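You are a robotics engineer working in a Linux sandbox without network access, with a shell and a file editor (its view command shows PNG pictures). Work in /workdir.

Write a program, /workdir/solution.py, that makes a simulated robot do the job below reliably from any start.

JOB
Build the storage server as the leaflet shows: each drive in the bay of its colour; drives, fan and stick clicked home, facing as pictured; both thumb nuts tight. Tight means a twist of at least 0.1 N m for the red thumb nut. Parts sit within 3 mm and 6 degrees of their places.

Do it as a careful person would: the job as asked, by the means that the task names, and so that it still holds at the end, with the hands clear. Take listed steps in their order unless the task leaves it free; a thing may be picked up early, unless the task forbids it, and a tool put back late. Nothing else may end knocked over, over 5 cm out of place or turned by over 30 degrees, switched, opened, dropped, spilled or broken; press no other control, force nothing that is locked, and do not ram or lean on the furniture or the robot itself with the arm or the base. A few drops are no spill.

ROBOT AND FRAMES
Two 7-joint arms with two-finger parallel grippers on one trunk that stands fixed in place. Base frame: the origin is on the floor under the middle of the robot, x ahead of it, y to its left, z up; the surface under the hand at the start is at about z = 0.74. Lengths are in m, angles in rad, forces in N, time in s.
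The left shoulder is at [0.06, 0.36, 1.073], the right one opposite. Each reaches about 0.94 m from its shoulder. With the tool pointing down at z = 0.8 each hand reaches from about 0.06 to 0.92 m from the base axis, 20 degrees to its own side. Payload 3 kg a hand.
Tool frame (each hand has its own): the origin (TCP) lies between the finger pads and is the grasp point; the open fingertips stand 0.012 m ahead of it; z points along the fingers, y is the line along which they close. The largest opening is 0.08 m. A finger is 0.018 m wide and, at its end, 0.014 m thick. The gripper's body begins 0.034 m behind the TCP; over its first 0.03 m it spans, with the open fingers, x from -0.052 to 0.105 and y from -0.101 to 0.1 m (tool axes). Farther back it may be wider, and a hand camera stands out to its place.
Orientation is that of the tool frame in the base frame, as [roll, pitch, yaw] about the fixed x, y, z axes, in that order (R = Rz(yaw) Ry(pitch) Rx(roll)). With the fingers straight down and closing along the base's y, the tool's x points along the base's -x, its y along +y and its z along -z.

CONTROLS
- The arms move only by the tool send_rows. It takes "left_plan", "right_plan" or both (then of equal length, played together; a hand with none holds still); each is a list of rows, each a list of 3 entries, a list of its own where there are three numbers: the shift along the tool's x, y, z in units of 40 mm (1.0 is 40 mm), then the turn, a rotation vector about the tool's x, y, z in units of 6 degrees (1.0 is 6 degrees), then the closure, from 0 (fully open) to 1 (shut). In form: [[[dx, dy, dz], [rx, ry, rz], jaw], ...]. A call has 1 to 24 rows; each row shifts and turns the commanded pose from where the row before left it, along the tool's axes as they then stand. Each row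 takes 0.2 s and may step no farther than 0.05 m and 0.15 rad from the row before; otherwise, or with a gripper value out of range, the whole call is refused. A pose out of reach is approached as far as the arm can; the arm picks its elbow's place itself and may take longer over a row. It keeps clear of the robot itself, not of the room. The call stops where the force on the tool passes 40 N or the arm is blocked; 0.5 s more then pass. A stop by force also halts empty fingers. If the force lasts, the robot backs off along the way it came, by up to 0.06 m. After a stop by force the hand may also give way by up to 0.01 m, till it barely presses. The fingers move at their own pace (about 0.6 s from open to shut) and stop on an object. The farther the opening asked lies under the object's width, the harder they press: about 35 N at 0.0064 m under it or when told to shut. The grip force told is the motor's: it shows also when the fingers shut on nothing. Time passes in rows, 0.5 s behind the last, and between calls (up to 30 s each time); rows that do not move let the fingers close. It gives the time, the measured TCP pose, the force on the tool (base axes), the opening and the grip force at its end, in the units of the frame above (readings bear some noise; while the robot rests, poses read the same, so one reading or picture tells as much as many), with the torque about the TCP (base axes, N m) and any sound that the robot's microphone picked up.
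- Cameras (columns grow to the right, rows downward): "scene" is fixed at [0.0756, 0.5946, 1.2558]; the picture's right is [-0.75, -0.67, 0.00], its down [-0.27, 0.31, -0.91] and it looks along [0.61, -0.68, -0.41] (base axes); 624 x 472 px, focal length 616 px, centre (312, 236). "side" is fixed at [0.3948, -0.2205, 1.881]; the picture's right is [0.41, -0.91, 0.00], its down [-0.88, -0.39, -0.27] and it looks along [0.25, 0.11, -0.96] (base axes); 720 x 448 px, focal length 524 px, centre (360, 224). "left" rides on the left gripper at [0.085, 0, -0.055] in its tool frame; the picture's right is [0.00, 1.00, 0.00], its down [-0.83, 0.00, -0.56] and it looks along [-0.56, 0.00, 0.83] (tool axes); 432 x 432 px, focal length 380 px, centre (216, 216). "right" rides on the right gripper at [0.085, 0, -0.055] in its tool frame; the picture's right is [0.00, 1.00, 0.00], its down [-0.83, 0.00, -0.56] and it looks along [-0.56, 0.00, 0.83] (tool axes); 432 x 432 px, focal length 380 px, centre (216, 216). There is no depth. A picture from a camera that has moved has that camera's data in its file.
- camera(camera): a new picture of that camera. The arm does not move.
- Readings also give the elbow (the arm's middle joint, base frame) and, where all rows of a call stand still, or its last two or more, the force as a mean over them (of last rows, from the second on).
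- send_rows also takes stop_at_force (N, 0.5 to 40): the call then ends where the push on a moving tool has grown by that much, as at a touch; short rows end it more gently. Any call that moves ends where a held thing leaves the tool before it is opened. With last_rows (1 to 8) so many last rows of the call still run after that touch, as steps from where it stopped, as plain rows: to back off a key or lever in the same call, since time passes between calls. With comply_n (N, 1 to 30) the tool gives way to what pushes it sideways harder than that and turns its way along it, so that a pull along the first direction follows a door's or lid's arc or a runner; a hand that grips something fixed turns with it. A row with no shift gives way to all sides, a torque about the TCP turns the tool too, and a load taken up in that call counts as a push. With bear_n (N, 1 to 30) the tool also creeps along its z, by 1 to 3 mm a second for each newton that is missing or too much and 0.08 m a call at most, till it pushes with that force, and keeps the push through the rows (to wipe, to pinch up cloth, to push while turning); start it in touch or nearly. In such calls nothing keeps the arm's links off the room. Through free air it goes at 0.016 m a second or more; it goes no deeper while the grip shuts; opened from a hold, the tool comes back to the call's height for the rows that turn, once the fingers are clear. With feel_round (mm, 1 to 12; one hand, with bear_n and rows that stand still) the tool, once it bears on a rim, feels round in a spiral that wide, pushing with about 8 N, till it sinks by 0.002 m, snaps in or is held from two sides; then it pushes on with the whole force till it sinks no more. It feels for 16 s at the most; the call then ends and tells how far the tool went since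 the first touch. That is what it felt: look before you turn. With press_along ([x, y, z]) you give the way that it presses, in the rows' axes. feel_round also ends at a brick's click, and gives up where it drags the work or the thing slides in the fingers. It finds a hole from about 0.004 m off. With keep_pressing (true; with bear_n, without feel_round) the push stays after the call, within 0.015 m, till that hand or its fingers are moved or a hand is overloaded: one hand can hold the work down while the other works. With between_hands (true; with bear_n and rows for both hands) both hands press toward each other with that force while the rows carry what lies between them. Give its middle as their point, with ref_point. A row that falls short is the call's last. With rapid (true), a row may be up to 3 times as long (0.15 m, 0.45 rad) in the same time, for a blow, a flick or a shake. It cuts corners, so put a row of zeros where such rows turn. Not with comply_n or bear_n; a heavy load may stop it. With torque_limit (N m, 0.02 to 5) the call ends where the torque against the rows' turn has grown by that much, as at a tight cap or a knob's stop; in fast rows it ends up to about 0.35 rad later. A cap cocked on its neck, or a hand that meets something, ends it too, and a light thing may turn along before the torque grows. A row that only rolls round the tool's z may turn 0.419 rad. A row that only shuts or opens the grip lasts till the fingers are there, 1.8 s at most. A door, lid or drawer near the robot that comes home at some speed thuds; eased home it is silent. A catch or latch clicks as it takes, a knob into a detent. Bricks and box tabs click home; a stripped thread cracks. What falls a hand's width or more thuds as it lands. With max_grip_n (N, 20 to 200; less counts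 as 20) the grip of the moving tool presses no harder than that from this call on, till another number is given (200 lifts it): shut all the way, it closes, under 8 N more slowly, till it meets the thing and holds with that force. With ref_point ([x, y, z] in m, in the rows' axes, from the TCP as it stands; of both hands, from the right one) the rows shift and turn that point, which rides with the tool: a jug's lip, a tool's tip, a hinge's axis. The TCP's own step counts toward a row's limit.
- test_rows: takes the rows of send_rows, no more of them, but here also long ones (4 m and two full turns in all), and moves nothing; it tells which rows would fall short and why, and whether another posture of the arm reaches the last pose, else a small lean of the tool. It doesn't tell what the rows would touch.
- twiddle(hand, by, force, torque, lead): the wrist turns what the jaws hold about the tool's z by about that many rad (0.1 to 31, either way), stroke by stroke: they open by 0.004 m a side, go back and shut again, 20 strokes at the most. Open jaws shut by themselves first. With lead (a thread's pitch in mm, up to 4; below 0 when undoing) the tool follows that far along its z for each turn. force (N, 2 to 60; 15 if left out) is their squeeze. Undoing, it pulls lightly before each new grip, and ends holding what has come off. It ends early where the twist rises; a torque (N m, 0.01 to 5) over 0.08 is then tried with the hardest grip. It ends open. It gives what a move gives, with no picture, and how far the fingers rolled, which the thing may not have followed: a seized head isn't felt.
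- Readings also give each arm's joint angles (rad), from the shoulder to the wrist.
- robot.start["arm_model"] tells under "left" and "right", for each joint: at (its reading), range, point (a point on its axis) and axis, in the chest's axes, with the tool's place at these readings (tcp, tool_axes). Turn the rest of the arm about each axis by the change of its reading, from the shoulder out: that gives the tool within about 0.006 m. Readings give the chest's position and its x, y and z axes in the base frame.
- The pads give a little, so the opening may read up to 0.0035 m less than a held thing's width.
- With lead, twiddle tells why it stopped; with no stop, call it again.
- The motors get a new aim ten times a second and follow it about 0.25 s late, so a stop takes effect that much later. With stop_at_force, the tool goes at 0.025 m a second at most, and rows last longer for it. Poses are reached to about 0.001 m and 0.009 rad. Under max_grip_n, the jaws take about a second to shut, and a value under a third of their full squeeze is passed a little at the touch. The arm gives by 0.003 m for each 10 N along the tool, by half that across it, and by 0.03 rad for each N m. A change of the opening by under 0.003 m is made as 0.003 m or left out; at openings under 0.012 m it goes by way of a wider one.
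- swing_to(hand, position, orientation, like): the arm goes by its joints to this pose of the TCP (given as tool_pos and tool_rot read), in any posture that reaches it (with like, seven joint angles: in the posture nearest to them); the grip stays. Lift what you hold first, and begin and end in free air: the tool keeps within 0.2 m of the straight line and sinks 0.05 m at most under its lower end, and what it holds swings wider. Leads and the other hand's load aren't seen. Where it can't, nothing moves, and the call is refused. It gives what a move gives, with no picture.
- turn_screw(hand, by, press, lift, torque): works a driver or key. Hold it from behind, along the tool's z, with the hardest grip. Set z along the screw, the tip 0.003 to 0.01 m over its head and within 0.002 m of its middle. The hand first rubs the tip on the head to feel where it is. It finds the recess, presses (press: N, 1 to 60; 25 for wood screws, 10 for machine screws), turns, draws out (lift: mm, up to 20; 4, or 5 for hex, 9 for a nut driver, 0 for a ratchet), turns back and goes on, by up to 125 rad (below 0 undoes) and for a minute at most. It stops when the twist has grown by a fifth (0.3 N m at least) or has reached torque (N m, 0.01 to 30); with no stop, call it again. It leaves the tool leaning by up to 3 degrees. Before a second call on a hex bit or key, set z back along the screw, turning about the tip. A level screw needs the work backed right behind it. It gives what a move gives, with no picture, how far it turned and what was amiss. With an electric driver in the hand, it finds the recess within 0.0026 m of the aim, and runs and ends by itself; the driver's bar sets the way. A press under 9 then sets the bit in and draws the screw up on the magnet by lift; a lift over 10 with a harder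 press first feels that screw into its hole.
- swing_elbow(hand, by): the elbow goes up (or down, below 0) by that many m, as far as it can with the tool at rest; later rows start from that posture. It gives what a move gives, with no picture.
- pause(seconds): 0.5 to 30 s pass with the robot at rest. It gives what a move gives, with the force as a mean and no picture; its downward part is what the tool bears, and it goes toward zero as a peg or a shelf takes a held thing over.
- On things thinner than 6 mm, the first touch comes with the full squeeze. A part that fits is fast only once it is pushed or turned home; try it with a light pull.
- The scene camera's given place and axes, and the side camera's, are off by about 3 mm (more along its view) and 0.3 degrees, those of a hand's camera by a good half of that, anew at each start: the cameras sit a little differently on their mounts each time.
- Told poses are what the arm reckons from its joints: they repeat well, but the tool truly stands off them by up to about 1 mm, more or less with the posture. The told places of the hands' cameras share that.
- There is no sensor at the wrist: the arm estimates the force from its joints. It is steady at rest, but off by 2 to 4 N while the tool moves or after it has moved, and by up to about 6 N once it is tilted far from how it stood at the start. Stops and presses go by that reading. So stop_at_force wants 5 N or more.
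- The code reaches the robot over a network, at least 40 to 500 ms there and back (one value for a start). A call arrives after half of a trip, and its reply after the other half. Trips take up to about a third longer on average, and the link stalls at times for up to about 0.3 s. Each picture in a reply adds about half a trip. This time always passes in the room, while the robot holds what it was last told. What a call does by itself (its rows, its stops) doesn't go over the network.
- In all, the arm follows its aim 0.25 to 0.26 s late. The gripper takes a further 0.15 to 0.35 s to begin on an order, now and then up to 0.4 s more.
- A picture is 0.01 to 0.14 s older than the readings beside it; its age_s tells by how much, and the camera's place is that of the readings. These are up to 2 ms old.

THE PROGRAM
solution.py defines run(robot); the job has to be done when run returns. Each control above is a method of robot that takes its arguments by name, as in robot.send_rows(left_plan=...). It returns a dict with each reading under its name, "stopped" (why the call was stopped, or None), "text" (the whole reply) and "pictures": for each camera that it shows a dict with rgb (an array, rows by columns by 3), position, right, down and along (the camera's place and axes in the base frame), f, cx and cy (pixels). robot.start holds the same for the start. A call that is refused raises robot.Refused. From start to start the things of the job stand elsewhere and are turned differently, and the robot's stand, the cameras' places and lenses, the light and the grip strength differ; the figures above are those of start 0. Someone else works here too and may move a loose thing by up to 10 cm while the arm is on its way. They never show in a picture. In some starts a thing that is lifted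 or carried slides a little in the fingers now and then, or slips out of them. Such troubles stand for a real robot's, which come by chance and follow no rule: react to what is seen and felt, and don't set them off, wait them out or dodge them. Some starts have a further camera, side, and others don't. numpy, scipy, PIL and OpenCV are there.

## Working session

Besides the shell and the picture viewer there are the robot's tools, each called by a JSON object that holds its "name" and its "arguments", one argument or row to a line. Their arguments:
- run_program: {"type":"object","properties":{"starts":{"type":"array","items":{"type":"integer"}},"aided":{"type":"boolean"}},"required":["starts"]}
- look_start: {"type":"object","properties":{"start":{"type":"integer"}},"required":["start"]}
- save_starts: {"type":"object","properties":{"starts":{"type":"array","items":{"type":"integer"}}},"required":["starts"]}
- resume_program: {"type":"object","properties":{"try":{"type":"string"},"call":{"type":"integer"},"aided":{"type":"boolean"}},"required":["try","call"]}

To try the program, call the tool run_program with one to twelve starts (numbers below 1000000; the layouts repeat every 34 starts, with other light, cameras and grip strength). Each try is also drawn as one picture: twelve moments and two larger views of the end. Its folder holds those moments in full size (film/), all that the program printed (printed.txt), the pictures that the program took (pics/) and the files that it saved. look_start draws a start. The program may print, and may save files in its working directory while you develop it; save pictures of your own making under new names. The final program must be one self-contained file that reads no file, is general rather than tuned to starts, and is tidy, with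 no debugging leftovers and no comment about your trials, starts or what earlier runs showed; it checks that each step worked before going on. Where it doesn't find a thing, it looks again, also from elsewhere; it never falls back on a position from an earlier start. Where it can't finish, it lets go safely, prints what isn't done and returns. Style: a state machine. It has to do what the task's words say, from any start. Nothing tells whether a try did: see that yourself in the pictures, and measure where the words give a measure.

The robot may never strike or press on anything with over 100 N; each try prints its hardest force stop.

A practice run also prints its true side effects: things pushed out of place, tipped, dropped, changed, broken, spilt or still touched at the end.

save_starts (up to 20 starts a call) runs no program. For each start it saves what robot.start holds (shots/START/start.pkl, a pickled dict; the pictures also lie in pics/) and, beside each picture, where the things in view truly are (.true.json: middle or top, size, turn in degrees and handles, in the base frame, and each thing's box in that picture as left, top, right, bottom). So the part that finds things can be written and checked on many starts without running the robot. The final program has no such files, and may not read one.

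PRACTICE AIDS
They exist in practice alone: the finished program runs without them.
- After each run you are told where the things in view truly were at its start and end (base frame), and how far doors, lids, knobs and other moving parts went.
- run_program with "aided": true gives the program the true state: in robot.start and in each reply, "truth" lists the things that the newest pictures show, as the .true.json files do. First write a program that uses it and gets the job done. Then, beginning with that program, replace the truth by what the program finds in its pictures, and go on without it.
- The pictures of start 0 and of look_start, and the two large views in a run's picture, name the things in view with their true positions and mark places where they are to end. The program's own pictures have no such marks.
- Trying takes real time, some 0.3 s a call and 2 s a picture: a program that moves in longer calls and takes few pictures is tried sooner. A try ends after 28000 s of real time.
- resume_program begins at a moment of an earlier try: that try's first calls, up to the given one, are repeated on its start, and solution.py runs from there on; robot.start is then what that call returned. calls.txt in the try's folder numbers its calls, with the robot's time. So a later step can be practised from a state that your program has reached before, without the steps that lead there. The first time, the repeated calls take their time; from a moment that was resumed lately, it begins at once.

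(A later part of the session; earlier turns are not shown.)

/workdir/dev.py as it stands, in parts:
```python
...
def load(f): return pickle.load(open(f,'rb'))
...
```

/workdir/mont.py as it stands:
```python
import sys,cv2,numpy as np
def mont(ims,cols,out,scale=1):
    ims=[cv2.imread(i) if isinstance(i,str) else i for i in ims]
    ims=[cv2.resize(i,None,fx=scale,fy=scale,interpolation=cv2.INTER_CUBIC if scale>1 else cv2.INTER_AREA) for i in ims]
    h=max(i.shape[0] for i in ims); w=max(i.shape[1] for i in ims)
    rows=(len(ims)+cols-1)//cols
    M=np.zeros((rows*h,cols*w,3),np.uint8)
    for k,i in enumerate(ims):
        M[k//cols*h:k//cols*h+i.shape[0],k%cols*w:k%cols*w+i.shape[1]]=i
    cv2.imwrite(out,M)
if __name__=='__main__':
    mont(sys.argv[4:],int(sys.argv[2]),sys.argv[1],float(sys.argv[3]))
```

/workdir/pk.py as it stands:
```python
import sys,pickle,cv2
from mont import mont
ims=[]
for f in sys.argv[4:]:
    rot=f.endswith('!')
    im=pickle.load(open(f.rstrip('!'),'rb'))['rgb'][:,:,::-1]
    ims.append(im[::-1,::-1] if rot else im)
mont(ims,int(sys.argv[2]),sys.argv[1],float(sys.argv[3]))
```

{"name": "run_program", "arguments": {
  "starts": [0,1,2,4,5,8,12,15,16,17,20,30]
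}}

```text
start 0: the program ran to its end; ended at 28 s after 14 calls; force stops 0; side effects: none; picture: runs/011_start0/film.png
truly, at the start (base frame, m): server chassis middle [0.834, -0.164, 0.812], turned 95.0 degrees; dust filter middle [0.775, 0.145, 0.792], turned -90.0 degrees; clear side panel middle [0.636, -0.42, 0.795], turned -90.0 degrees; clear side panel middle [0.684, -0.42, 0.795], turned -90.0 degrees; server lid middle [0.815, -0.464, 0.754], turned 74.0 degrees; red taped drive middle [0.66, 0.111, 0.794], turned -90.0 degrees; yellow taped drive middle [0.66, 0.205, 0.794], turned -90.0 degrees; green taped drive middle [0.66, 0.064, 0.794], turned -90.0 degrees; blue taped drive middle [0.66, 0.158, 0.794], turned -90.0 degrees; server fan middle [0.704, 0.298, 0.752], turned -61.0 degrees; red thumb nut middle [0.596, 0.226, 0.747], turned -63.0 degrees; red thumb nut middle [0.576, -0.333, 0.747], turned 96.0 degrees; purple boot stick middle [0.76, 0.205, 0.765], turned -90.0 degrees
truly, at the end (base frame, m): server chassis middle [0.834, -0.164, 0.812], turned 95.0 degrees; dust filter middle [0.775, 0.145, 0.792], turned -90.0 degrees; clear side panel middle [0.636, -0.42, 0.795], turned -90.0 degrees; clear side panel middle [0.684, -0.42, 0.795], turned -90.0 degrees; server lid middle [0.815, -0.464, 0.754], turned 74.0 degrees; red taped drive middle [0.66, 0.111, 0.794], turned -90.0 degrees; yellow taped drive middle [0.66, 0.205, 0.794], turned -90.0 degrees; green taped drive middle [0.66, 0.064, 0.794], turned -90.0 degrees; blue taped drive middle [0.66, 0.158, 0.794], turned -90.0 degrees; server fan middle [0.704, 0.298, 0.752], turned -61.0 degrees; red thumb nut middle [0.596, 0.226, 0.747],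 turned -63.0 degrees; red thumb nut middle [0.576, -0.333, 0.747], turned 96.0 degrees; purple boot stick middle [0.76, 0.205, 0.765], turned -90.0 degrees
None
None
left 28 0.17825416245116543 [ 0.06 -0.16  0.01  2.2  -0.1   0.42 -3.  ] None [ 0.443 -0.168 -0.367  2.189 -0.236  0.438 -2.902] (np.float64(0.0009101951859214878), np.float64(0.005145633301952501)) 10.6
left 6 0.12292869825552104 [ 0.55  0.09 -0.04  1.86 -0.53  0.65 -2.29] None [ 0.567  0.079 -0.059  1.868 -0.527  0.639 -2.295] (np.float64(0.0019377115569279145), np.float64(0.007477941086271516)) 13.3
None
right 28 0.7146459844475758 [-0.14 -0.14 -0.01  2.17  0.22  0.44 -3.46] None [ 0.55  -0.185 -0.682  2.178 -0.035  0.428 -3.283] (np.float64(0.000624943502699611), np.float64(0.004510529453983977)) 23.1
right 6 0.4403825296285334 [ 0.26 -0.09  0.    2.11 -0.36  0.49 -2.61] None [ 0.553 -0.098 -0.276  2.101 -0.428  0.503 -2.56 ] (np.float64(0.0005296512800155943), np.float64(0.005701168405301223)) 25.1
None

start 1: the program ran to its end; ended at 27 s after 14 calls; force stops 0; side effects: none; picture: runs/011_start1/film.png
truly, at the start (base frame, m): server chassis middle [0.779, -0.148, 0.812], turned 77.0 degrees; dust filter middle [0.775, 0.145, 0.792], turned -90.0 degrees; clear side panel middle [0.636, -0.42, 0.795], turned -90.0 degrees; clear side panel middle [0.684, -0.42, 0.795], turned -90.0 degrees; server lid middle [0.828, -0.446, 0.754], turned -83.0 degrees; red taped drive middle [0.66, 0.111, 0.794], turned -90.0 degrees; yellow taped drive middle [0.66, 0.205, 0.794], turned -90.0 degrees; green taped drive middle [0.66, 0.064, 0.794], turned -90.0 degrees; blue taped drive middle [0.66, 0.158, 0.794], turned -90.0 degrees; server fan middle [0.87, 0.235, 0.755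], turned 20.0 degrees; red thumb nut middle [0.642, -0.254, 0.747], turned 55.0 degrees; red thumb nut middle [0.578, 0.175, 0.747], turned -21.0 degrees; purple boot stick middle [0.76, 0.205, 0.765], turned -90.0 degrees
truly, at the end (base frame, m): server chassis middle [0.779, -0.148, 0.812], turned 77.0 degrees; dust filter middle [0.775, 0.145, 0.792], turned -90.0 degrees; clear side panel middle [0.636, -0.42, 0.795], turned -90.0 degrees; clear side panel middle [0.684, -0.42, 0.795], turned -90.0 degrees; server lid middle [0.828, -0.446, 0.754], turned -83.0 degrees; red taped drive middle [0.66, 0.111, 0.794], turned -90.0 degrees; yellow taped drive middle [0.66, 0.205, 0.794], turned -90.0 degrees; green taped drive middle [0.66, 0.064, 0.794], turned -90.0 degrees; blue taped drive middle [0.66, 0.158, 0.794], turned -90.0 degrees; server fan middle [0.87, 0.235, 0.755], turned 20.0 degrees; red thumb nut middle [0.642, -0.254, 0.747], turned 55.0 degrees; red thumb nut middle [0.578, 0.175, 0.747], turned -21.0 degrees; purple boot stick middle [0.76, 0.205, 0.765], turned -90.0 degrees
None
None
left 28 0.1780433316219482 [ 0.06 -0.16  0.01  2.2  -0.1   0.42 -3.  ] None [ 0.52  -0.176 -0.44   2.19  -0.267  0.438 -2.883] (np.float64(0.0016188298305006203), np.float64(0.003998770036737738)) 10.2
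left 6 0.12414545801777718 [ 0.55  0.09 -0.04  1.86 -0.53  0.65 -2.29] None [ 0.641  0.086 -0.133  1.859 -0.524  0.646 -2.29 ] (np.float64(0.001237968542693585), np.float64(0.00694391784079487)) 12.4
None
right 28 0.7157902635408182 [-0.14 -0.14 -0.01  2.17  0.22  0.44 -3.46] None [ 0.532 -0.183 -0.663  2.176 -0.026  0.431 -3.288] (np.float64(0.0015564688359720295), np.float64(0.004048520656448432)) 22.4
right 6 0.43802047377180575 [ 0.26 -0.09  0.    2.11 -0.36  0.49 -2.61] None [ 0.539 -0.096 -0.265  2.101 -0.419  0.501 -2.569] (np.float64(0.0009881515801445748), np.float64(0.0037593495052484515)) 24.5
None

start 2: the program ran to its end; ended at 34 s after 14 calls; force stops 0; side effects: none; picture: runs/011_start2/film.png
truly, at the start (base frame, m): server chassis middle [0.726, -0.04, 0.812], turned -89.0 degrees; dust filter middle [0.725, 0.245, 0.792], turned -90.0 degrees; clear side panel middle [0.586, -0.32, 0.795], turned -90.0 degrees; clear side panel middle [0.634, -0.32, 0.795], turned -90.0 degrees; server lid middle [0.794, -0.335, 0.754], turned -105.0 degrees; red taped drive middle [0.61, 0.211, 0.794], turned -90.0 degrees; yellow taped drive middle [0.61, 0.305, 0.794], turned -90.0 degrees; green taped drive middle [0.61, 0.164, 0.794], turned -90.0 degrees; blue taped drive middle [0.61, 0.258, 0.794], turned -90.0 degrees; server fan middle [0.58, -0.11, 0.752], turned -117.0 degrees; red thumb nut middle [0.608, 0.088, 0.747], turned 121.0 degrees; red thumb nut middle [0.848, -0.085, 0.747], turned 101.0 degrees; purple boot stick middle [0.71, 0.305, 0.765], turned -90.0 degrees
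truly, at the end (base frame, m): server chassis middle [0.726, -0.04, 0.812], turned -89.0 degrees; dust filter middle [0.725, 0.245, 0.792], turned -90.0 degrees; clear side panel middle [0.586, -0.32, 0.795], turned -90.0 degrees; clear side panel middle [0.634, -0.32, 0.795], turned -90.0 degrees; server lid middle [0.794, -0.335, 0.754], turned -105.0 degrees; red taped drive middle [0.61, 0.211, 0.794], turned -90.0 degrees; yellow taped drive middle [0.61, 0.305, 0.794], turned -90.0 degrees; green taped drive middle [0.61, 0.164, 0.794], turned -90.0 degrees; blue taped drive middle [0.61, 0.258, 0.794], turned -90.0 degrees; server fan middle [0.58, -0.11, 0.752], turned -117.0 degrees; red thumb nut middle [0.608, 0.088, 0.747], turned 121.0 degrees; red thumb nut middle [0.848, -0.085, 0.747], turned 101.0 degrees; purple boot stick middle [0.71, 0.305, 0.765], turned -90.0 degrees
None
None
left 28 0.17821472210721728 [ 0.06 -0.16  0.01  2.2  -0.1   0.42 -3.  ] None [ 0.454 -0.171 -0.375  2.19  -0.236  0.435 -2.904] (np.float64(0.0013260975899874409), np.float64(0.002578257675874607)) 11.7
left 6 0.12484414513060486 [ 0.55  0.09 -0.04  1.86 -0.53  0.65 -2.29] None [ 0.574  0.084 -0.07   1.864 -0.527  0.642 -2.297] (np.float64(0.0021312991704495322), np.float64(0.001586742580310203)) 15.2
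None
right 28 0.715201797218555 [-0.14 -0.14 -0.01  2.17  0.22  0.44 -3.46] None [ 0.564 -0.185 -0.695  2.176 -0.037  0.428 -3.278] (np.float64(0.0006216203101045733), np.float64(0.003491457641443236)) 26.9
right 6 0.43511192652384606 [ 0.26 -0.09  0.    2.11 -0.36  0.49 -2.61] None [ 0.564 -0.101 -0.291  2.107 -0.421  0.497 -2.574] (np.float64(0.0016500384761451888), np.float64(0.004484970763604401)) 30.4
None

start 4: the program ran to its end; ended at 30 s after 14 calls; force stops 0; side effects: none; picture: runs/011_start4/film.png
truly, at the start (base frame, m): server chassis middle [0.719, -0.184, 0.812], turned 101.0 degrees; dust filter middle [0.725, 0.095, 0.792], turned -90.0 degrees; clear side panel middle [0.586, -0.47, 0.795], turned -90.0 degrees; clear side panel middle [0.634, -0.47, 0.795], turned -90.0 degrees; server lid middle [0.756, -0.487, 0.754], turned 83.0 degrees; red taped drive middle [0.61, 0.061, 0.794], turned -90.0 degrees; yellow taped drive middle [0.61, 0.155, 0.794], turned -90.0 degrees; green taped drive middle [0.61, 0.014, 0.794], turned -90.0 degrees; blue taped drive middle [0.61, 0.108, 0.794], turned -90.0 degrees; server fan middle [0.84, 0.027, 0.752], turned 35.0 degrees; red thumb nut middle [0.563, -0.103, 0.747], turned 97.0 degrees; red thumb nut middle [0.557, -0.208, 0.747], turned 96.0 degrees; purple boot stick middle [0.71, 0.155, 0.765], turned -90.0 degrees
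truly, at the end (base frame, m): server chassis middle [0.719, -0.184, 0.812], turned 101.0 degrees; dust filter middle [0.725, 0.095, 0.792], turned -90.0 degrees; clear side panel middle [0.586, -0.47, 0.795], turned -90.0 degrees; clear side panel middle [0.634, -0.47, 0.795], turned -90.0 degrees; server lid middle [0.756, -0.487, 0.754], turned 83.0 degrees; red taped drive middle [0.61, 0.061, 0.794], turned -90.0 degrees; yellow taped drive middle [0.61, 0.155, 0.794], turned -90.0 degrees; green taped drive middle [0.61, 0.014, 0.794], turned -90.0 degrees; blue taped drive middle [0.61, 0.108, 0.794], turned -90.0 degrees; server fan middle [0.84, 0.027, 0.752], turned 35.0 degrees; red thumb nut middle [0.563, -0.103, 0.747], turned 97.0 degrees; red thumb nut middle [0.557, -0.208, 0.747], turned 96.0 degrees; purple boot stick middle [0.71, 0.155, 0.765], turned -90.0 degrees
None
None
left 28 0.17800506975527491 [ 0.06 -0.16  0.01  2.2  -0.1   0.42 -3.  ] None [ 0.574 -0.18  -0.494  2.189 -0.288  0.442 -2.869] (np.float64(0.000431916903688704), np.float64(0.004660028587049683)) 11.0
left 6 0.12411480679810429 [ 0.55  0.09 -0.04  1.86 -0.53  0.65 -2.29] None [ 0.689  0.084 -0.187  1.864 -0.511  0.641 -2.302] (np.float64(0.0022073703722410567), np.float64(0.004701141800583503)) 13.7
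None
right 28 0.7164095581338243 [-0.14 -0.14 -0.01  2.17  0.22  0.44 -3.46] None [ 4.870e-01 -1.760e-01 -6.210e-01  2.173e+00  3.000e-03  4.360e-01
 -3.313e+00] (np.float64(0.0008285813117510783), np.float64(0.006206058219987826)) 23.9
right 6 0.44441302323276255 [ 0.26 -0.09  0.    2.11 -0.36  0.49 -2.61] None [ 0.497 -0.096 -0.229  2.103 -0.408  0.494 -2.578] (np.float64(0.0023083142928806387), np.float64(0.005386085260732931)) 26.5
None

start 5: the program ran to its end; ended at 30 s after 14 calls; force stops 0; side effects: none; picture: runs/011_start5/film.png
truly, at the start (base frame, m): server chassis middle [0.754, -0.11, 0.812], turned -90.0 degrees; dust filter middle [0.775, 0.145, 0.792], turned -90.0 degrees; clear side panel middle [0.636, -0.42, 0.795], turned -90.0 degrees; clear side panel middle [0.684, -0.42, 0.795], turned -90.0 degrees; server lid middle [0.914, -0.437, 0.754], turned 178.0 degrees; red taped drive middle [0.66, 0.111, 0.794], turned -90.0 degrees; yellow taped drive middle [0.66, 0.205, 0.794], turned -90.0 degrees; green taped drive middle [0.66, 0.064, 0.794], turned -90.0 degrees; blue taped drive middle [0.66, 0.158, 0.794], turned -90.0 degrees; server fan middle [0.86, 0.242, 0.755], turned 27.0 degrees; red thumb nut middle [0.62, -0.025, 0.747], turned -156.0 degrees; red thumb nut middle [0.897, -0.12, 0.747], turned -46.0 degrees; purple boot stick middle [0.76, 0.205, 0.765], turned -90.0 degrees
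truly, at the end (base frame, m): server chassis middle [0.754, -0.11, 0.812], turned -90.0 degrees; dust filter middle [0.775, 0.145, 0.792], turned -90.0 degrees; clear side panel middle [0.636, -0.42, 0.795], turned -90.0 degrees; clear side panel middle [0.684, -0.42, 0.795], turned -90.0 degrees; server lid middle [0.914, -0.437, 0.754], turned 178.0 degrees; red taped drive middle [0.66, 0.111, 0.794], turned -90.0 degrees; yellow taped drive middle [0.66, 0.205, 0.794], turned -90.0 degrees; green taped drive middle [0.66, 0.064, 0.794], turned -90.0 degrees; blue taped drive middle [0.66, 0.158, 0.794], turned -90.0 degrees; server fan middle [0.86, 0.242, 0.755], turned 27.0 degrees; red thumb nut middle [0.62, -0.025, 0.747], turned -156.0 degrees; red thumb nut middle [0.897, -0.12, 0.747], turned -46.0 degrees; purple boot stick middle [0.76, 0.205, 0.765], turned -90.0 degrees
None
None
left 28 0.17831381690853676 [ 0.06 -0.16  0.01  2.2  -0.1   0.42 -3.  ] None [ 0.504 -0.171 -0.426  2.189 -0.257  0.435 -2.894] (np.float64(0.0006829240777975457), np.float64(0.005559173142762562)) 11.5
left 6 0.12582396380692 [ 0.55  0.09 -0.04  1.86 -0.53  0.65 -2.29] None [ 0.628  0.093 -0.119  1.85  -0.522  0.656 -2.293] (np.float64(0.0014029588669404285), np.float64(0.008034332816281738)) 13.6
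None
right 28 0.7137817999173827 [-0.14 -0.14 -0.01  2.17  0.22  0.44 -3.46] None [ 0.485 -0.176 -0.62   2.173  0.005  0.438 -3.313] (np.float64(0.0016518606129213855), np.float64(0.004588738237686338)) 24.6
right 6 0.44787598010361795 [ 0.26 -0.09  0.    2.11 -0.36  0.49 -2.61] None [ 0.496 -0.096 -0.22   2.105 -0.415  0.494 -2.564] (np.float64(0.0008969618055190419), np.float64(0.0073664029495741305)) 26.8
None

start 8: the program ran to its end; ended at 31 s after 14 calls; force stops 0; side effects: none; picture: runs/011_start8/film.png
truly, at the start (base frame, m): server chassis middle [0.714, 0.038, 0.812], turned -90.0 degrees; dust filter middle [0.725, 0.295, 0.792], turned -90.0 degrees; clear side panel middle [0.586, -0.27, 0.795], turned -90.0 degrees; clear side panel middle [0.634, -0.27, 0.795], turned -90.0 degrees; server lid middle [0.799, -0.352, 0.754], turned 105.0 degrees; red taped drive middle [0.61, 0.261, 0.794], turned -90.0 degrees; yellow taped drive middle [0.61, 0.355, 0.794], turned -90.0 degrees; green taped drive middle [0.61, 0.214, 0.794], turned -90.0 degrees; blue taped drive middle [0.61, 0.308, 0.794], turned -90.0 degrees; server fan middle [0.871, 0.115, 0.752], turned 146.0 degrees; red thumb nut middle [0.595, -0.01, 0.747], turned -95.0 degrees; red thumb nut middle [0.59, -0.114, 0.747], turned -36.0 degrees; purple boot stick middle [0.71, 0.355, 0.765], turned -90.0 degrees
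truly, at the end (base frame, m): server chassis middle [0.714, 0.038, 0.812], turned -90.0 degrees; dust filter middle [0.725, 0.295, 0.792], turned -90.0 degrees; clear side panel middle [0.586, -0.27, 0.795], turned -90.0 degrees; clear side panel middle [0.634, -0.27, 0.795], turned -90.0 degrees; server lid middle [0.799, -0.352, 0.754], turned 105.0 degrees; red taped drive middle [0.61, 0.261, 0.794], turned -90.0 degrees; yellow taped drive middle [0.61, 0.355, 0.794], turned -90.0 degrees; green taped drive middle [0.61, 0.214, 0.794], turned -90.0 degrees; blue taped drive middle [0.61, 0.308, 0.794], turned -90.0 degrees; server fan middle [0.871, 0.115, 0.752], turned 146.0 degrees; red thumb nut middle [0.595, -0.01, 0.747], turned -95.0 degrees; red thumb nut middle [0.59, -0.114, 0.747], turned -36.0 degrees; purple boot stick middle [0.71, 0.355, 0.765], turned -90.0 degrees
None
None
left 28 0.1780527920477209 [ 0.06 -0.16  0.01  2.2  -0.1   0.42 -3.  ] None [ 0.45  -0.171 -0.375  2.19  -0.237  0.438 -2.902] (np.float64(0.0013566889100342522), np.float64(0.0010717301982126376)) 12.4
left 7 0.1304270143517836 [ 0.55  0.09 -0.04  1.86 -0.53  0.65 -2.29] None [ 0.578  0.087 -0.066  1.857 -0.532  0.653 -2.29 ] (np.float64(0.0008524004680044038), np.float64(0.004612627812542555)) 14.9
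None
right 28 0.7157160826414194 [-0.14 -0.14 -0.01  2.17  0.22  0.44 -3.46] None [ 0.691 -0.209 -0.817  2.173 -0.105  0.435 -3.234] (np.float64(0.0007003561544060751), np.float64(0.00259094884551782)) 25.5
right 6 0.4451655101712665 [ 0.26 -0.09  0.    2.11 -0.36  0.49 -2.61] None [ 0.677 -0.098 -0.398  2.098 -0.442  0.506 -2.552] (np.float64(0.0015531677624659723), np.float64(0.003701962496057168)) 27.8
None

start 12: the program ran to its end; ended at 28 s after 14 calls; force stops 0; side effects: none; picture: runs/011_start12/film.png
truly, at the start (base frame, m): server chassis middle [0.717, -0.003, 0.812], turned 20.0 degrees; dust filter middle [0.725, 0.245, 0.792], turned -90.0 degrees; clear side panel middle [0.586, -0.32, 0.795], turned -90.0 degrees; clear side panel middle [0.634, -0.32, 0.795], turned -90.0 degrees; server lid middle [0.758, -0.386, 0.754], turned 86.0 degrees; red taped drive middle [0.61, 0.211, 0.794], turned -90.0 degrees; yellow taped drive middle [0.61, 0.305, 0.794], turned -90.0 degrees; green taped drive middle [0.61, 0.164, 0.794], turned -90.0 degrees; blue taped drive middle [0.61, 0.258, 0.794], turned -90.0 degrees; server fan middle [0.581, 0.381, 0.755], turned 90.0 degrees; red thumb nut middle [0.545, -0.264, 0.747], turned 103.0 degrees; red thumb nut middle [0.846, 0.209, 0.747], turned 89.0 degrees; purple boot stick middle [0.71, 0.305, 0.765], turned -90.0 degrees
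truly, at the end (base frame, m): server chassis middle [0.717, -0.003, 0.812], turned 20.0 degrees; dust filter middle [0.725, 0.245, 0.792], turned -90.0 degrees; clear side panel middle [0.586, -0.32, 0.795], turned -90.0 degrees; clear side panel middle [0.634, -0.32, 0.795], turned -90.0 degrees; server lid middle [0.758, -0.386, 0.754], turned 86.0 degrees; red taped drive middle [0.61, 0.211, 0.794], turned -90.0 degrees; yellow taped drive middle [0.61, 0.305, 0.794], turned -90.0 degrees; green taped drive middle [0.61, 0.164, 0.794], turned -90.0 degrees; blue taped drive middle [0.61, 0.258, 0.794], turned -90.0 degrees; server fan middle [0.581, 0.381, 0.755], turned 90.0 degrees; red thumb nut middle [0.545, -0.264, 0.747], turned 103.0 degrees; red thumb nut middle [0.846, 0.209, 0.747], turned 89.0 degrees; purple boot stick middle [0.71, 0.305, 0.765], turned -90.0 degrees
None
None
left 28 0.1783368908324593 [ 0.06 -0.16  0.01  2.2  -0.1   0.42 -3.  ] None [ 0.44  -0.169 -0.363  2.189 -0.236  0.436 -2.904] (np.float64(0.0015609332605914193), np.float64(0.003396032620305911)) 10.0
left 6 0.12408131207881763 [ 0.55  0.09 -0.04  1.86 -0.53  0.65 -2.29] None [ 0.565  0.084 -0.058  1.861 -0.531  0.646 -2.288] (np.float64(0.0014030259407342626), np.float64(0.004048520656448432)) 12.8
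None
right 28 0.714262563416177 [-0.14 -0.14 -0.01  2.17  0.22  0.44 -3.46] None [ 0.604 -0.197 -0.733  2.178 -0.07   0.429 -3.255] (np.float64(0.0013713630205081419), np.float64(0.004492355537700896)) 23.3
right 6 0.4307586330276051 [ 0.26 -0.09  0.    2.11 -0.36  0.49 -2.61] None [ 0.606 -0.098 -0.33   2.098 -0.417  0.506 -2.573] (np.float64(0.0007102449472478492), np.float64(0.003541511372297848)) 25.2
None

start 15: the program ran to its end; ended at 28 s after 14 calls; force stops 0; side effects: none; picture: runs/011_start15/film.png
truly, at the start (base frame, m): server chassis middle [0.737, -0.162, 0.812], turned -174.0 degrees; dust filter middle [0.725, 0.145, 0.792], turned -90.0 degrees; clear side panel middle [0.586, -0.42, 0.795], turned -90.0 degrees; clear side panel middle [0.634, -0.42, 0.795], turned -90.0 degrees; server lid middle [0.79, -0.422, 0.754], turned -103.0 degrees; red taped drive middle [0.61, 0.111, 0.794], turned -90.0 degrees; yellow taped drive middle [0.61, 0.205, 0.794], turned -90.0 degrees; green taped drive middle [0.61, 0.064, 0.794], turned -90.0 degrees; blue taped drive middle [0.61, 0.158, 0.794], turned -90.0 degrees; server fan middle [0.577, -0.016, 0.752], turned 173.0 degrees; red thumb nut middle [0.683, -0.008, 0.747], turned 12.0 degrees; red thumb nut middle [0.67, -0.37, 0.747], turned -161.0 degrees; purple boot stick middle [0.71, 0.205, 0.765], turned -90.0 degrees
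truly, at the end (base frame, m): server chassis middle [0.737, -0.162, 0.812], turned -174.0 degrees; dust filter middle [0.725, 0.145, 0.792], turned -90.0 degrees; clear side panel middle [0.586, -0.42, 0.795], turned -90.0 degrees; clear side panel middle [0.634, -0.42, 0.795], turned -90.0 degrees; server lid middle [0.79, -0.422, 0.754], turned -103.0 degrees; red taped drive middle [0.61, 0.111, 0.794], turned -90.0 degrees; yellow taped drive middle [0.61, 0.205, 0.794], turned -90.0 degrees; green taped drive middle [0.61, 0.064, 0.794], turned -90.0 degrees; blue taped drive middle [0.61, 0.158, 0.794], turned -90.0 degrees; server fan middle [0.577, -0.016, 0.752], turned 173.0 degrees; red thumb nut middle [0.683, -0.008, 0.747], turned 12.0 degrees; red thumb nut middle [0.67, -0.37, 0.747], turned -161.0 degrees; purple boot stick middle [0.71, 0.205, 0.765], turned -90.0 degrees
None
None
left 28 0.17822257834404776 [ 0.06 -0.16  0.01  2.2  -0.1   0.42 -3.  ] None [ 0.464 -0.173 -0.389  2.194 -0.246  0.431 -2.899] (np.float64(0.0010773149072413081), np.float64(0.004484970763604401)) 10.8
left 7 0.13242832299603768 [ 0.55  0.09 -0.04  1.86 -0.53  0.65 -2.29] None [ 0.592  0.091 -0.08   1.852 -0.531  0.656 -2.288] (np.float64(0.0010864429765324037), np.float64(0.0060276967360086775)) 13.1
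None
right 28 0.7142754936888053 [-0.14 -0.14 -0.01  2.17  0.22  0.44 -3.46] None [ 0.497 -0.182 -0.634  2.178 -0.005  0.428 -3.304] (np.float64(0.001546176913524652), np.float64(0.0038608042992264485)) 23.1
right 6 0.44937439484663677 [ 0.26 -0.09  0.    2.11 -0.36  0.49 -2.61] None [ 0.51  -0.091 -0.236  2.094 -0.405  0.503 -2.573] (np.float64(0.002310884855384803), np.float64(0.0073361191756241995)) 25.5
None

start 16: the program ran to its end; ended at 26 s after 14 calls; force stops 0; side effects: none; picture: runs/011_start16/film.png
truly, at the start (base frame, m): server chassis middle [0.79, -0.085, 0.812], turned 59.0 degrees; dust filter middle [0.775, 0.195, 0.792], turned -90.0 degrees; clear side panel middle [0.636, -0.37, 0.795], turned -90.0 degrees; clear side panel middle [0.684, -0.37, 0.795], turned -90.0 degrees; server lid middle [0.796, -0.449, 0.754], turned 84.0 degrees; red taped drive middle [0.66, 0.161, 0.794], turned -90.0 degrees; yellow taped drive middle [0.66, 0.255, 0.794], turned -90.0 degrees; green taped drive middle [0.66, 0.114, 0.794], turned -90.0 degrees; blue taped drive middle [0.66, 0.208, 0.794], turned -90.0 degrees; server fan middle [0.775, 0.13, 0.784], turned -90.0 degrees; red thumb nut middle [0.877, 0.122, 0.747], turned 161.0 degrees; red thumb nut middle [0.598, -0.416, 0.747], turned 121.0 degrees; purple boot stick middle [0.76, 0.255, 0.765], turned -90.0 degrees
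truly, at the end (base frame, m): server chassis middle [0.79, -0.085, 0.812], turned 59.0 degrees; dust filter middle [0.775, 0.195, 0.792], turned -90.0 degrees; clear side panel middle [0.636, -0.37, 0.795], turned -90.0 degrees; clear side panel middle [0.684, -0.37, 0.795], turned -90.0 degrees; server lid middle [0.796, -0.449, 0.754], turned 84.0 degrees; red taped drive middle [0.66, 0.161, 0.794], turned -90.0 degrees; yellow taped drive middle [0.66, 0.255, 0.794], turned -90.0 degrees; green taped drive middle [0.66, 0.114, 0.794], turned -90.0 degrees; blue taped drive middle [0.66, 0.208, 0.794], turned -90.0 degrees; server fan middle [0.775, 0.13, 0.784], turned -90.0 degrees; red thumb nut middle [0.877, 0.122, 0.747], turned 161.0 degrees; red thumb nut middle [0.598, -0.416, 0.747], turned 121.0 degrees; purple boot stick middle [0.76, 0.255, 0.765], turned -90.0 degrees
None
None
left 28 0.17815277462453247 [ 0.06 -0.16  0.01  2.2  -0.1   0.42 -3.  ] None [ 0.466 -0.171 -0.389  2.192 -0.25   0.433 -2.894] (np.float64(0.0010481126083012108), np.float64(0.004048520656448432)) 10.1
left 6 0.12466428292266934 [ 0.55  0.09 -0.04  1.86 -0.53  0.65 -2.29] None [ 0.592  0.087 -0.082  1.855 -0.529  0.651 -2.288] (np.float64(0.0012650841406616458), np.float64(0.007361843605116636)) 11.9
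None
right 28 0.7158696366828854 [-0.14 -0.14 -0.01  2.17  0.22  0.44 -3.46] None [ 0.599 -0.19  -0.728  2.173 -0.045  0.435 -3.278] (np.float64(0.0008345446888765447), np.float64(0.00483610093109964)) 21.6
right 6 0.447334668926556 [ 0.26 -0.09  0.    2.11 -0.36  0.49 -2.61] None [ 0.592 -0.098 -0.316  2.101 -0.428  0.504 -2.56 ] (np.float64(0.00045654284939098874), np.float64(0.0033707115492502887)) 23.5
None

start 17: the program ran to its end; ended at 26 s after 14 calls; force stops 0; side effects: none; picture: runs/011_start17/film.png
truly, at the start (base frame, m): server chassis middle [0.753, -0.174, 0.812], turned 171.0 degrees; dust filter middle [0.775, 0.095, 0.792], turned -90.0 degrees; clear side panel middle [0.636, -0.47, 0.795], turned -90.0 degrees; clear side panel middle [0.684, -0.47, 0.795], turned -90.0 degrees; server lid middle [0.823, -0.546, 0.754], turned 99.0 degrees; red taped drive middle [0.66, 0.061, 0.794], turned -90.0 degrees; yellow taped drive middle [0.66, 0.155, 0.794], turned -90.0 degrees; green taped drive middle [0.66, 0.014, 0.794], turned -90.0 degrees; blue taped drive middle [0.66, 0.108, 0.794], turned -90.0 degrees; server fan middle [0.668, 0.239, 0.755], turned 90.0 degrees; red thumb nut middle [0.882, -0.329, 0.747], turned -138.0 degrees; red thumb nut middle [0.578, -0.145, 0.747], turned 46.0 degrees; purple boot stick middle [0.76, 0.155, 0.765], turned -90.0 degrees
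truly, at the end (base frame, m): server chassis middle [0.753, -0.174, 0.812], turned 171.0 degrees; dust filter middle [0.775, 0.095, 0.792], turned -90.0 degrees; clear side panel middle [0.636, -0.47, 0.795], turned -90.0 degrees; clear side panel middle [0.684, -0.47, 0.795], turned -90.0 degrees; server lid middle [0.823, -0.546, 0.754], turned 99.0 degrees; red taped drive middle [0.66, 0.061, 0.794], turned -90.0 degrees; yellow taped drive middle [0.66, 0.155, 0.794], turned -90.0 degrees; green taped drive middle [0.66, 0.014, 0.794], turned -90.0 degrees; blue taped drive middle [0.66, 0.108, 0.794], turned -90.0 degrees; server fan middle [0.668, 0.239, 0.755], turned 90.0 degrees; red thumb nut middle [0.882, -0.329, 0.747], turned -138.0 degrees; red thumb nut middle [0.578, -0.145, 0.747], turned 46.0 degrees; purple boot stick middle [0.76, 0.155, 0.765], turned -90.0 degrees
None
None
left 28 0.17838822971260687 [ 0.06 -0.16  0.01  2.2  -0.1   0.42 -3.  ] None [ 0.459 -0.169 -0.382  2.19  -0.236  0.433 -2.904] (np.float64(0.0008697361292874127), np.float64(0.002519485005616235)) 9.8
left 6 0.125326425205904 [ 0.55  0.09 -0.04  1.86 -0.53  0.65 -2.29] None [ 0.585  0.087 -0.075  1.857 -0.529  0.651 -2.292] (np.float64(0.0006249668040942904), np.float64(0.0019832116390065303)) 11.8
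None
right 28 0.715901396823786 [-0.14 -0.14 -0.01  2.17  0.22  0.44 -3.46] None [ 0.504 -0.178 -0.637  2.175 -0.007  0.435 -3.3  ] (np.float64(0.0006873977710578176), np.float64(0.003750890657182106)) 21.7
right 6 0.44153500094667564 [ 0.26 -0.09  0.    2.11 -0.36  0.49 -2.61] None [ 0.515 -0.096 -0.239  2.103 -0.417  0.496 -2.562] (np.float64(0.0006296586847182974), np.float64(0.008352473889723905)) 23.6
None

start 20: the program ran to its end; ended at 32 s after 14 calls; force stops 0; side effects: none; picture: runs/011_start20/film.png
truly, at the start (base frame, m): server chassis middle [0.67, -0.123, 0.812], turned -103.0 degrees; dust filter middle [0.725, 0.145, 0.792], turned -90.0 degrees; clear side panel middle [0.586, -0.42, 0.795], turned -90.0 degrees; clear side panel middle [0.634, -0.42, 0.795], turned -90.0 degrees; server lid middle [0.906, -0.515, 0.754], turned 18.0 degrees; red taped drive middle [0.61, 0.111, 0.794], turned -90.0 degrees; yellow taped drive middle [0.61, 0.205, 0.794], turned -90.0 degrees; green taped drive middle [0.61, 0.064, 0.794], turned -90.0 degrees; blue taped drive middle [0.61, 0.158, 0.794], turned -90.0 degrees; server fan middle [0.61, 0.263, 0.755], turned 90.0 degrees; red thumb nut middle [0.796, 0.129, 0.747], turned 99.0 degrees; red thumb nut middle [0.534, -0.252, 0.747], turned -178.0 degrees; purple boot stick middle [0.71, 0.205, 0.765], turned -90.0 degrees
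truly, at the end (base frame, m): server chassis middle [0.67, -0.123, 0.812], turned -103.0 degrees; dust filter middle [0.725, 0.145, 0.792], turned -90.0 degrees; clear side panel middle [0.586, -0.42, 0.795], turned -90.0 degrees; clear side panel middle [0.634, -0.42, 0.795], turned -90.0 degrees; server lid middle [0.906, -0.515, 0.754], turned 18.0 degrees; red taped drive middle [0.61, 0.111, 0.794], turned -90.0 degrees; yellow taped drive middle [0.61, 0.205, 0.794], turned -90.0 degrees; green taped drive middle [0.61, 0.064, 0.794], turned -90.0 degrees; blue taped drive middle [0.61, 0.158, 0.794], turned -90.0 degrees; server fan middle [0.61, 0.263, 0.755], turned 90.0 degrees; red thumb nut middle [0.796, 0.129, 0.747], turned 99.0 degrees; red thumb nut middle [0.534, -0.252, 0.747], turned -178.0 degrees; purple boot stick middle [0.71, 0.205, 0.765], turned -90.0 degrees
None
None
left 28 0.177707824427097 [ 0.06 -0.16  0.01  2.2  -0.1   0.42 -3.  ] None [ 0.476 -0.171 -0.4    2.19  -0.243  0.433 -2.901] (np.float64(0.0004055281822513893), np.float64(0.0019832116390065303)) 11.5
left 6 0.12481709520482903 [ 0.55  0.09 -0.04  1.86 -0.53  0.65 -2.29] None [ 0.6    0.091 -0.091  1.854 -0.525  0.649 -2.293] (np.float64(0.001129735873372447), np.float64(0.004488453965066025)) 13.9
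None
right 28 0.717666673046358 [-0.14 -0.14 -0.01  2.17  0.22  0.44 -3.46] None [ 0.564 -0.192 -0.696  2.18  -0.042  0.429 -3.278] (np.float64(0.001712532444807138), np.float64(0.0011796106499676843)) 25.4
right 6 0.44342665396617587 [ 0.26 -0.09  0.    2.11 -0.36  0.49 -2.61] None [ 0.562 -0.098 -0.288  2.101 -0.424  0.501 -2.56 ] (np.float64(0.00031377999813399677), np.float64(0.0074718829081718815)) 27.8
None

start 30: the program ran to its end; ended at 26 s after 14 calls; force stops 0; side effects: none; picture: runs/011_start30/film.png
truly, at the start (base frame, m): server chassis middle [0.817, -0.143, 0.812], turned -94.0 degrees; dust filter middle [0.775, 0.145, 0.792], turned -90.0 degrees; clear side panel middle [0.636, -0.42, 0.795], turned -90.0 degrees; clear side panel middle [0.684, -0.42, 0.795], turned -90.0 degrees; server lid middle [0.876, -0.498, 0.754], turned 64.0 degrees; red taped drive middle [0.66, 0.111, 0.794], turned -90.0 degrees; yellow taped drive middle [0.66, 0.205, 0.794], turned -90.0 degrees; green taped drive middle [0.66, 0.064, 0.794], turned -90.0 degrees; blue taped drive middle [0.66, 0.158, 0.794], turned -90.0 degrees; server fan middle [0.573, 0.248, 0.754], turned -180.0 degrees; red thumb nut middle [0.663, -0.137, 0.747], turned 78.0 degrees; red thumb nut middle [0.609, -0.182, 0.747], turned 57.0 degrees; purple boot stick middle [0.76, 0.205, 0.765], turned -90.0 degrees
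truly, at the end (base frame, m): server chassis middle [0.817, -0.143, 0.812], turned -94.0 degrees; dust filter middle [0.775, 0.145, 0.792], turned -90.0 degrees; clear side panel middle [0.636, -0.42, 0.795], turned -90.0 degrees; clear side panel middle [0.684, -0.42, 0.795], turned -90.0 degrees; server lid middle [0.876, -0.498, 0.754], turned 64.0 degrees; red taped drive middle [0.66, 0.111, 0.794], turned -90.0 degrees; yellow taped drive middle [0.66, 0.205, 0.794], turned -90.0 degrees; green taped drive middle [0.66, 0.064, 0.794], turned -90.0 degrees; blue taped drive middle [0.66, 0.158, 0.794], turned -90.0 degrees; server fan middle [0.573, 0.248, 0.754], turned -180.0 degrees; red thumb nut middle [0.663, -0.137, 0.747], turned 78.0 degrees; red thumb nut middle [0.609, -0.182, 0.747], turned 57.0 degrees; purple boot stick middle [0.76, 0.205, 0.765], turned -90.0 degrees
None
None
left 28 0.17818505107504276 [ 0.06 -0.16  0.01  2.2  -0.1   0.42 -3.  ] None [ 0.492 -0.175 -0.415  2.19  -0.258  0.436 -2.89 ] (np.float64(0.0009718829926700286), np.float64(0.004701141800583503)) 10.3
left 7 0.13029297799261436 [ 0.55  0.09 -0.04  1.86 -0.53  0.65 -2.29] None [ 0.616  0.086 -0.106  1.857 -0.525  0.648 -2.292] (np.float64(0.0013749820631398836), np.float64(0.004484970763604401)) 12.4
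None
right 28 0.7158379612268241 [-0.14 -0.14 -0.01  2.17  0.22  0.44 -3.46] None [ 4.680e-01 -1.800e-01 -6.020e-01  2.183e+00 -2.000e-03  4.220e-01
 -3.304e+00] (np.float64(0.001967948935584852), np.float64(0.007619897818623704)) 22.0
right 6 0.4398300986191432 [ 0.26 -0.09  0.    2.11 -0.36  0.49 -2.61] None [ 0.487 -0.089 -0.215  2.091 -0.398  0.508 -2.576] (np.float64(0.002539705504904308), np.float64(0.011716919071174758)) 23.9
None
```

```bash
cd /workdir; python3 pk.py tmp/a.png 4 0.95 $(for s in 0 5 16 20; do for n in left0 left1 right1 right0; do echo runs/011_start$s/$n.pkl; done; done)
```

```text
(no output)
```

View /workdir/tmp/a.png

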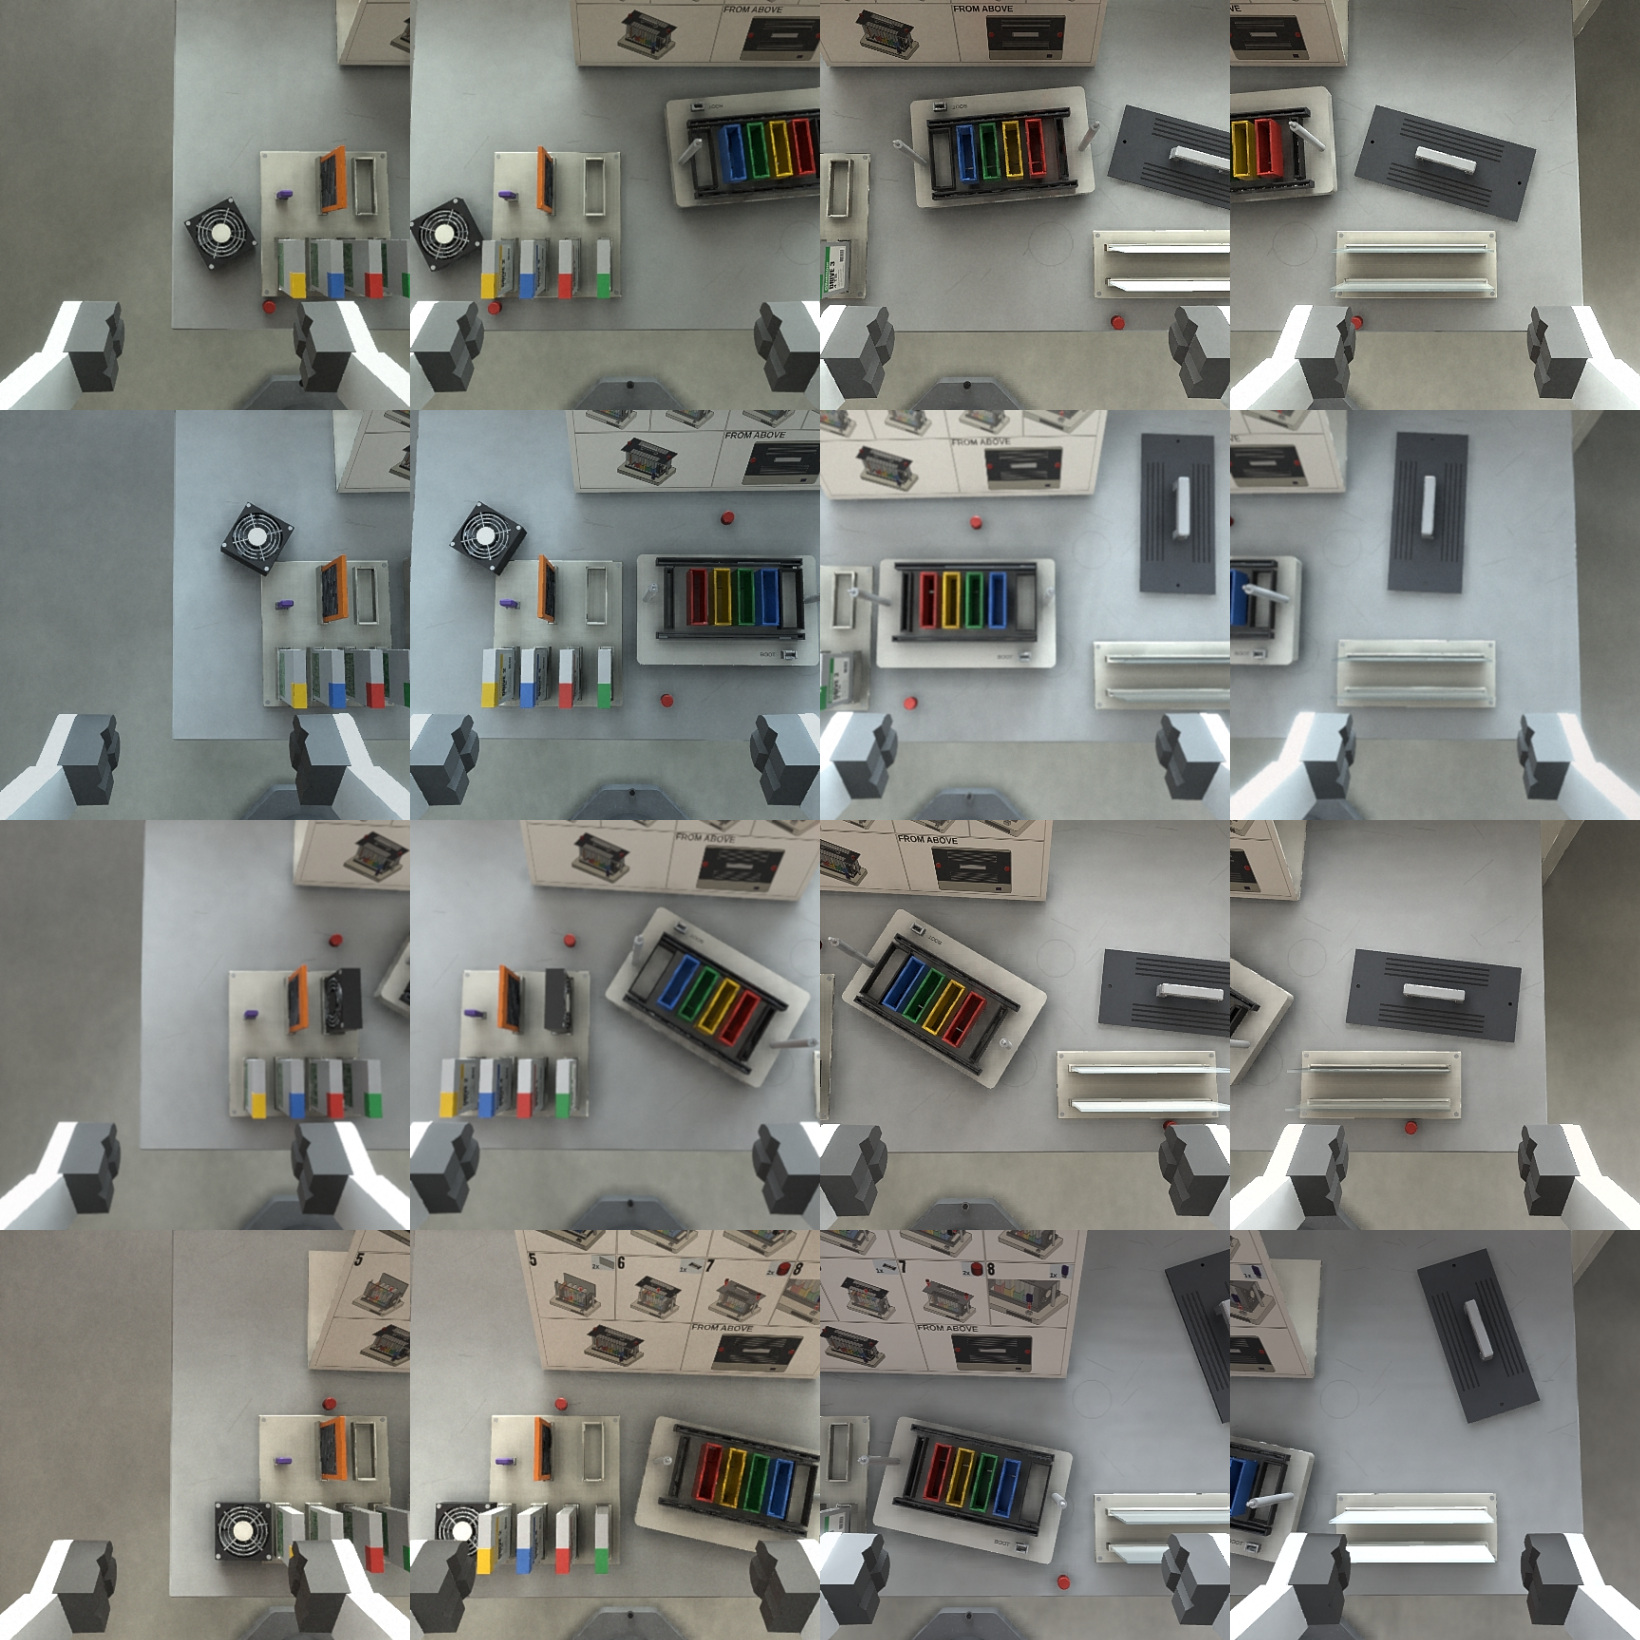

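```bash
cd /workdir; python3 -c "
from dev import *
ims=[]
def crop(rgb,x0,y0,x1,y1,s=5):
    im=cv2.resize(np.ascontiguousarray(rgb[y0:y1,x0:x1,::-1]),None,fx=s,fy=s,interpolation=cv2.INTER_CUBIC); return (255*(im/255.)**0.6).astype(np.uint8)
ims.append(crop(load('runs/011_start16/left0.pkl')['rgb'],300,140,400,240))
ims.append(crop(load('runs/011_start16/left1.pkl')['rgb'],100,140,200,240))
s=load('shots/16/start.pkl')
for c in ('scene','side','left','right'):
    for t in json.load(open(f'shots/16/pics/000_{c}.true.json'))['things']:
        if t['name']=='server fan':
            b=t['box']; print(c,b,s['pictures'][c]['position']); cx,cy=(b[0]+b[2])//2,(b[1]+b[3])//2; r=max(50,(b[2]-b[0])//2+5)
            ims.append(crop(s['pictures'][c]['rgb'],max(cx-r,0),max(cy-r,0),cx+r,cy+r,250/r))
for f in ('runs/008_start7/f3.pkl','runs/008_start7/f5.pkl'):
    ims.append(load(f)['rgb'][:,:,::-1])
mont(ims,4,'tmp/a.png',0.8)
"; ls pics runs/003_start11 runs/004_start11 runs/005_start11 runs/007_start13 | head -70 | tr '\n' ' '
```

```text
scene [198, 287, 245, 325] [0.19 1.   1.33]
side [232, 174, 255, 229] [ 0.4  -0.09  1.85]
left [69, 275, 118, 357] [0.43 0.27 1.1 ]
pics:  runs/003_start11: pics  runs/004_start11: all.pkl calls.txt film film.png l00.pkl l01.pkl l02.pkl l03.pkl l10.pkl l11.pkl l12.pkl l13.pkl l20.pkl l21.pkl pics printed.txt solution.py  runs/005_start11: calls.txt film film.png left00.pkl left01.pkl left10.pkl left11.pkl left2.pkl leftall.pkl pics printed.txt right00.pkl right01.pkl right10.pkl right11.pkl right2.pkl rightall.pkl solution.py  runs/007_start13: calls.txt f0.pkl f1.pkl f2.pkl f3.pkl f4.pkl f5.pkl film film.png pics printed.txt solution.py Traceback (most recent call last):
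  File "<string>", line 12, in <module>
    b=t['box']; print(c,b,s['pictures'][c]['position']); cx,cy=(b[0]+b[2])//2,(b[1]+b[3])//2; r=max(50,(b[2]-b[0])//2+5)
      ~^^^^^^^
KeyError: 'box'
```

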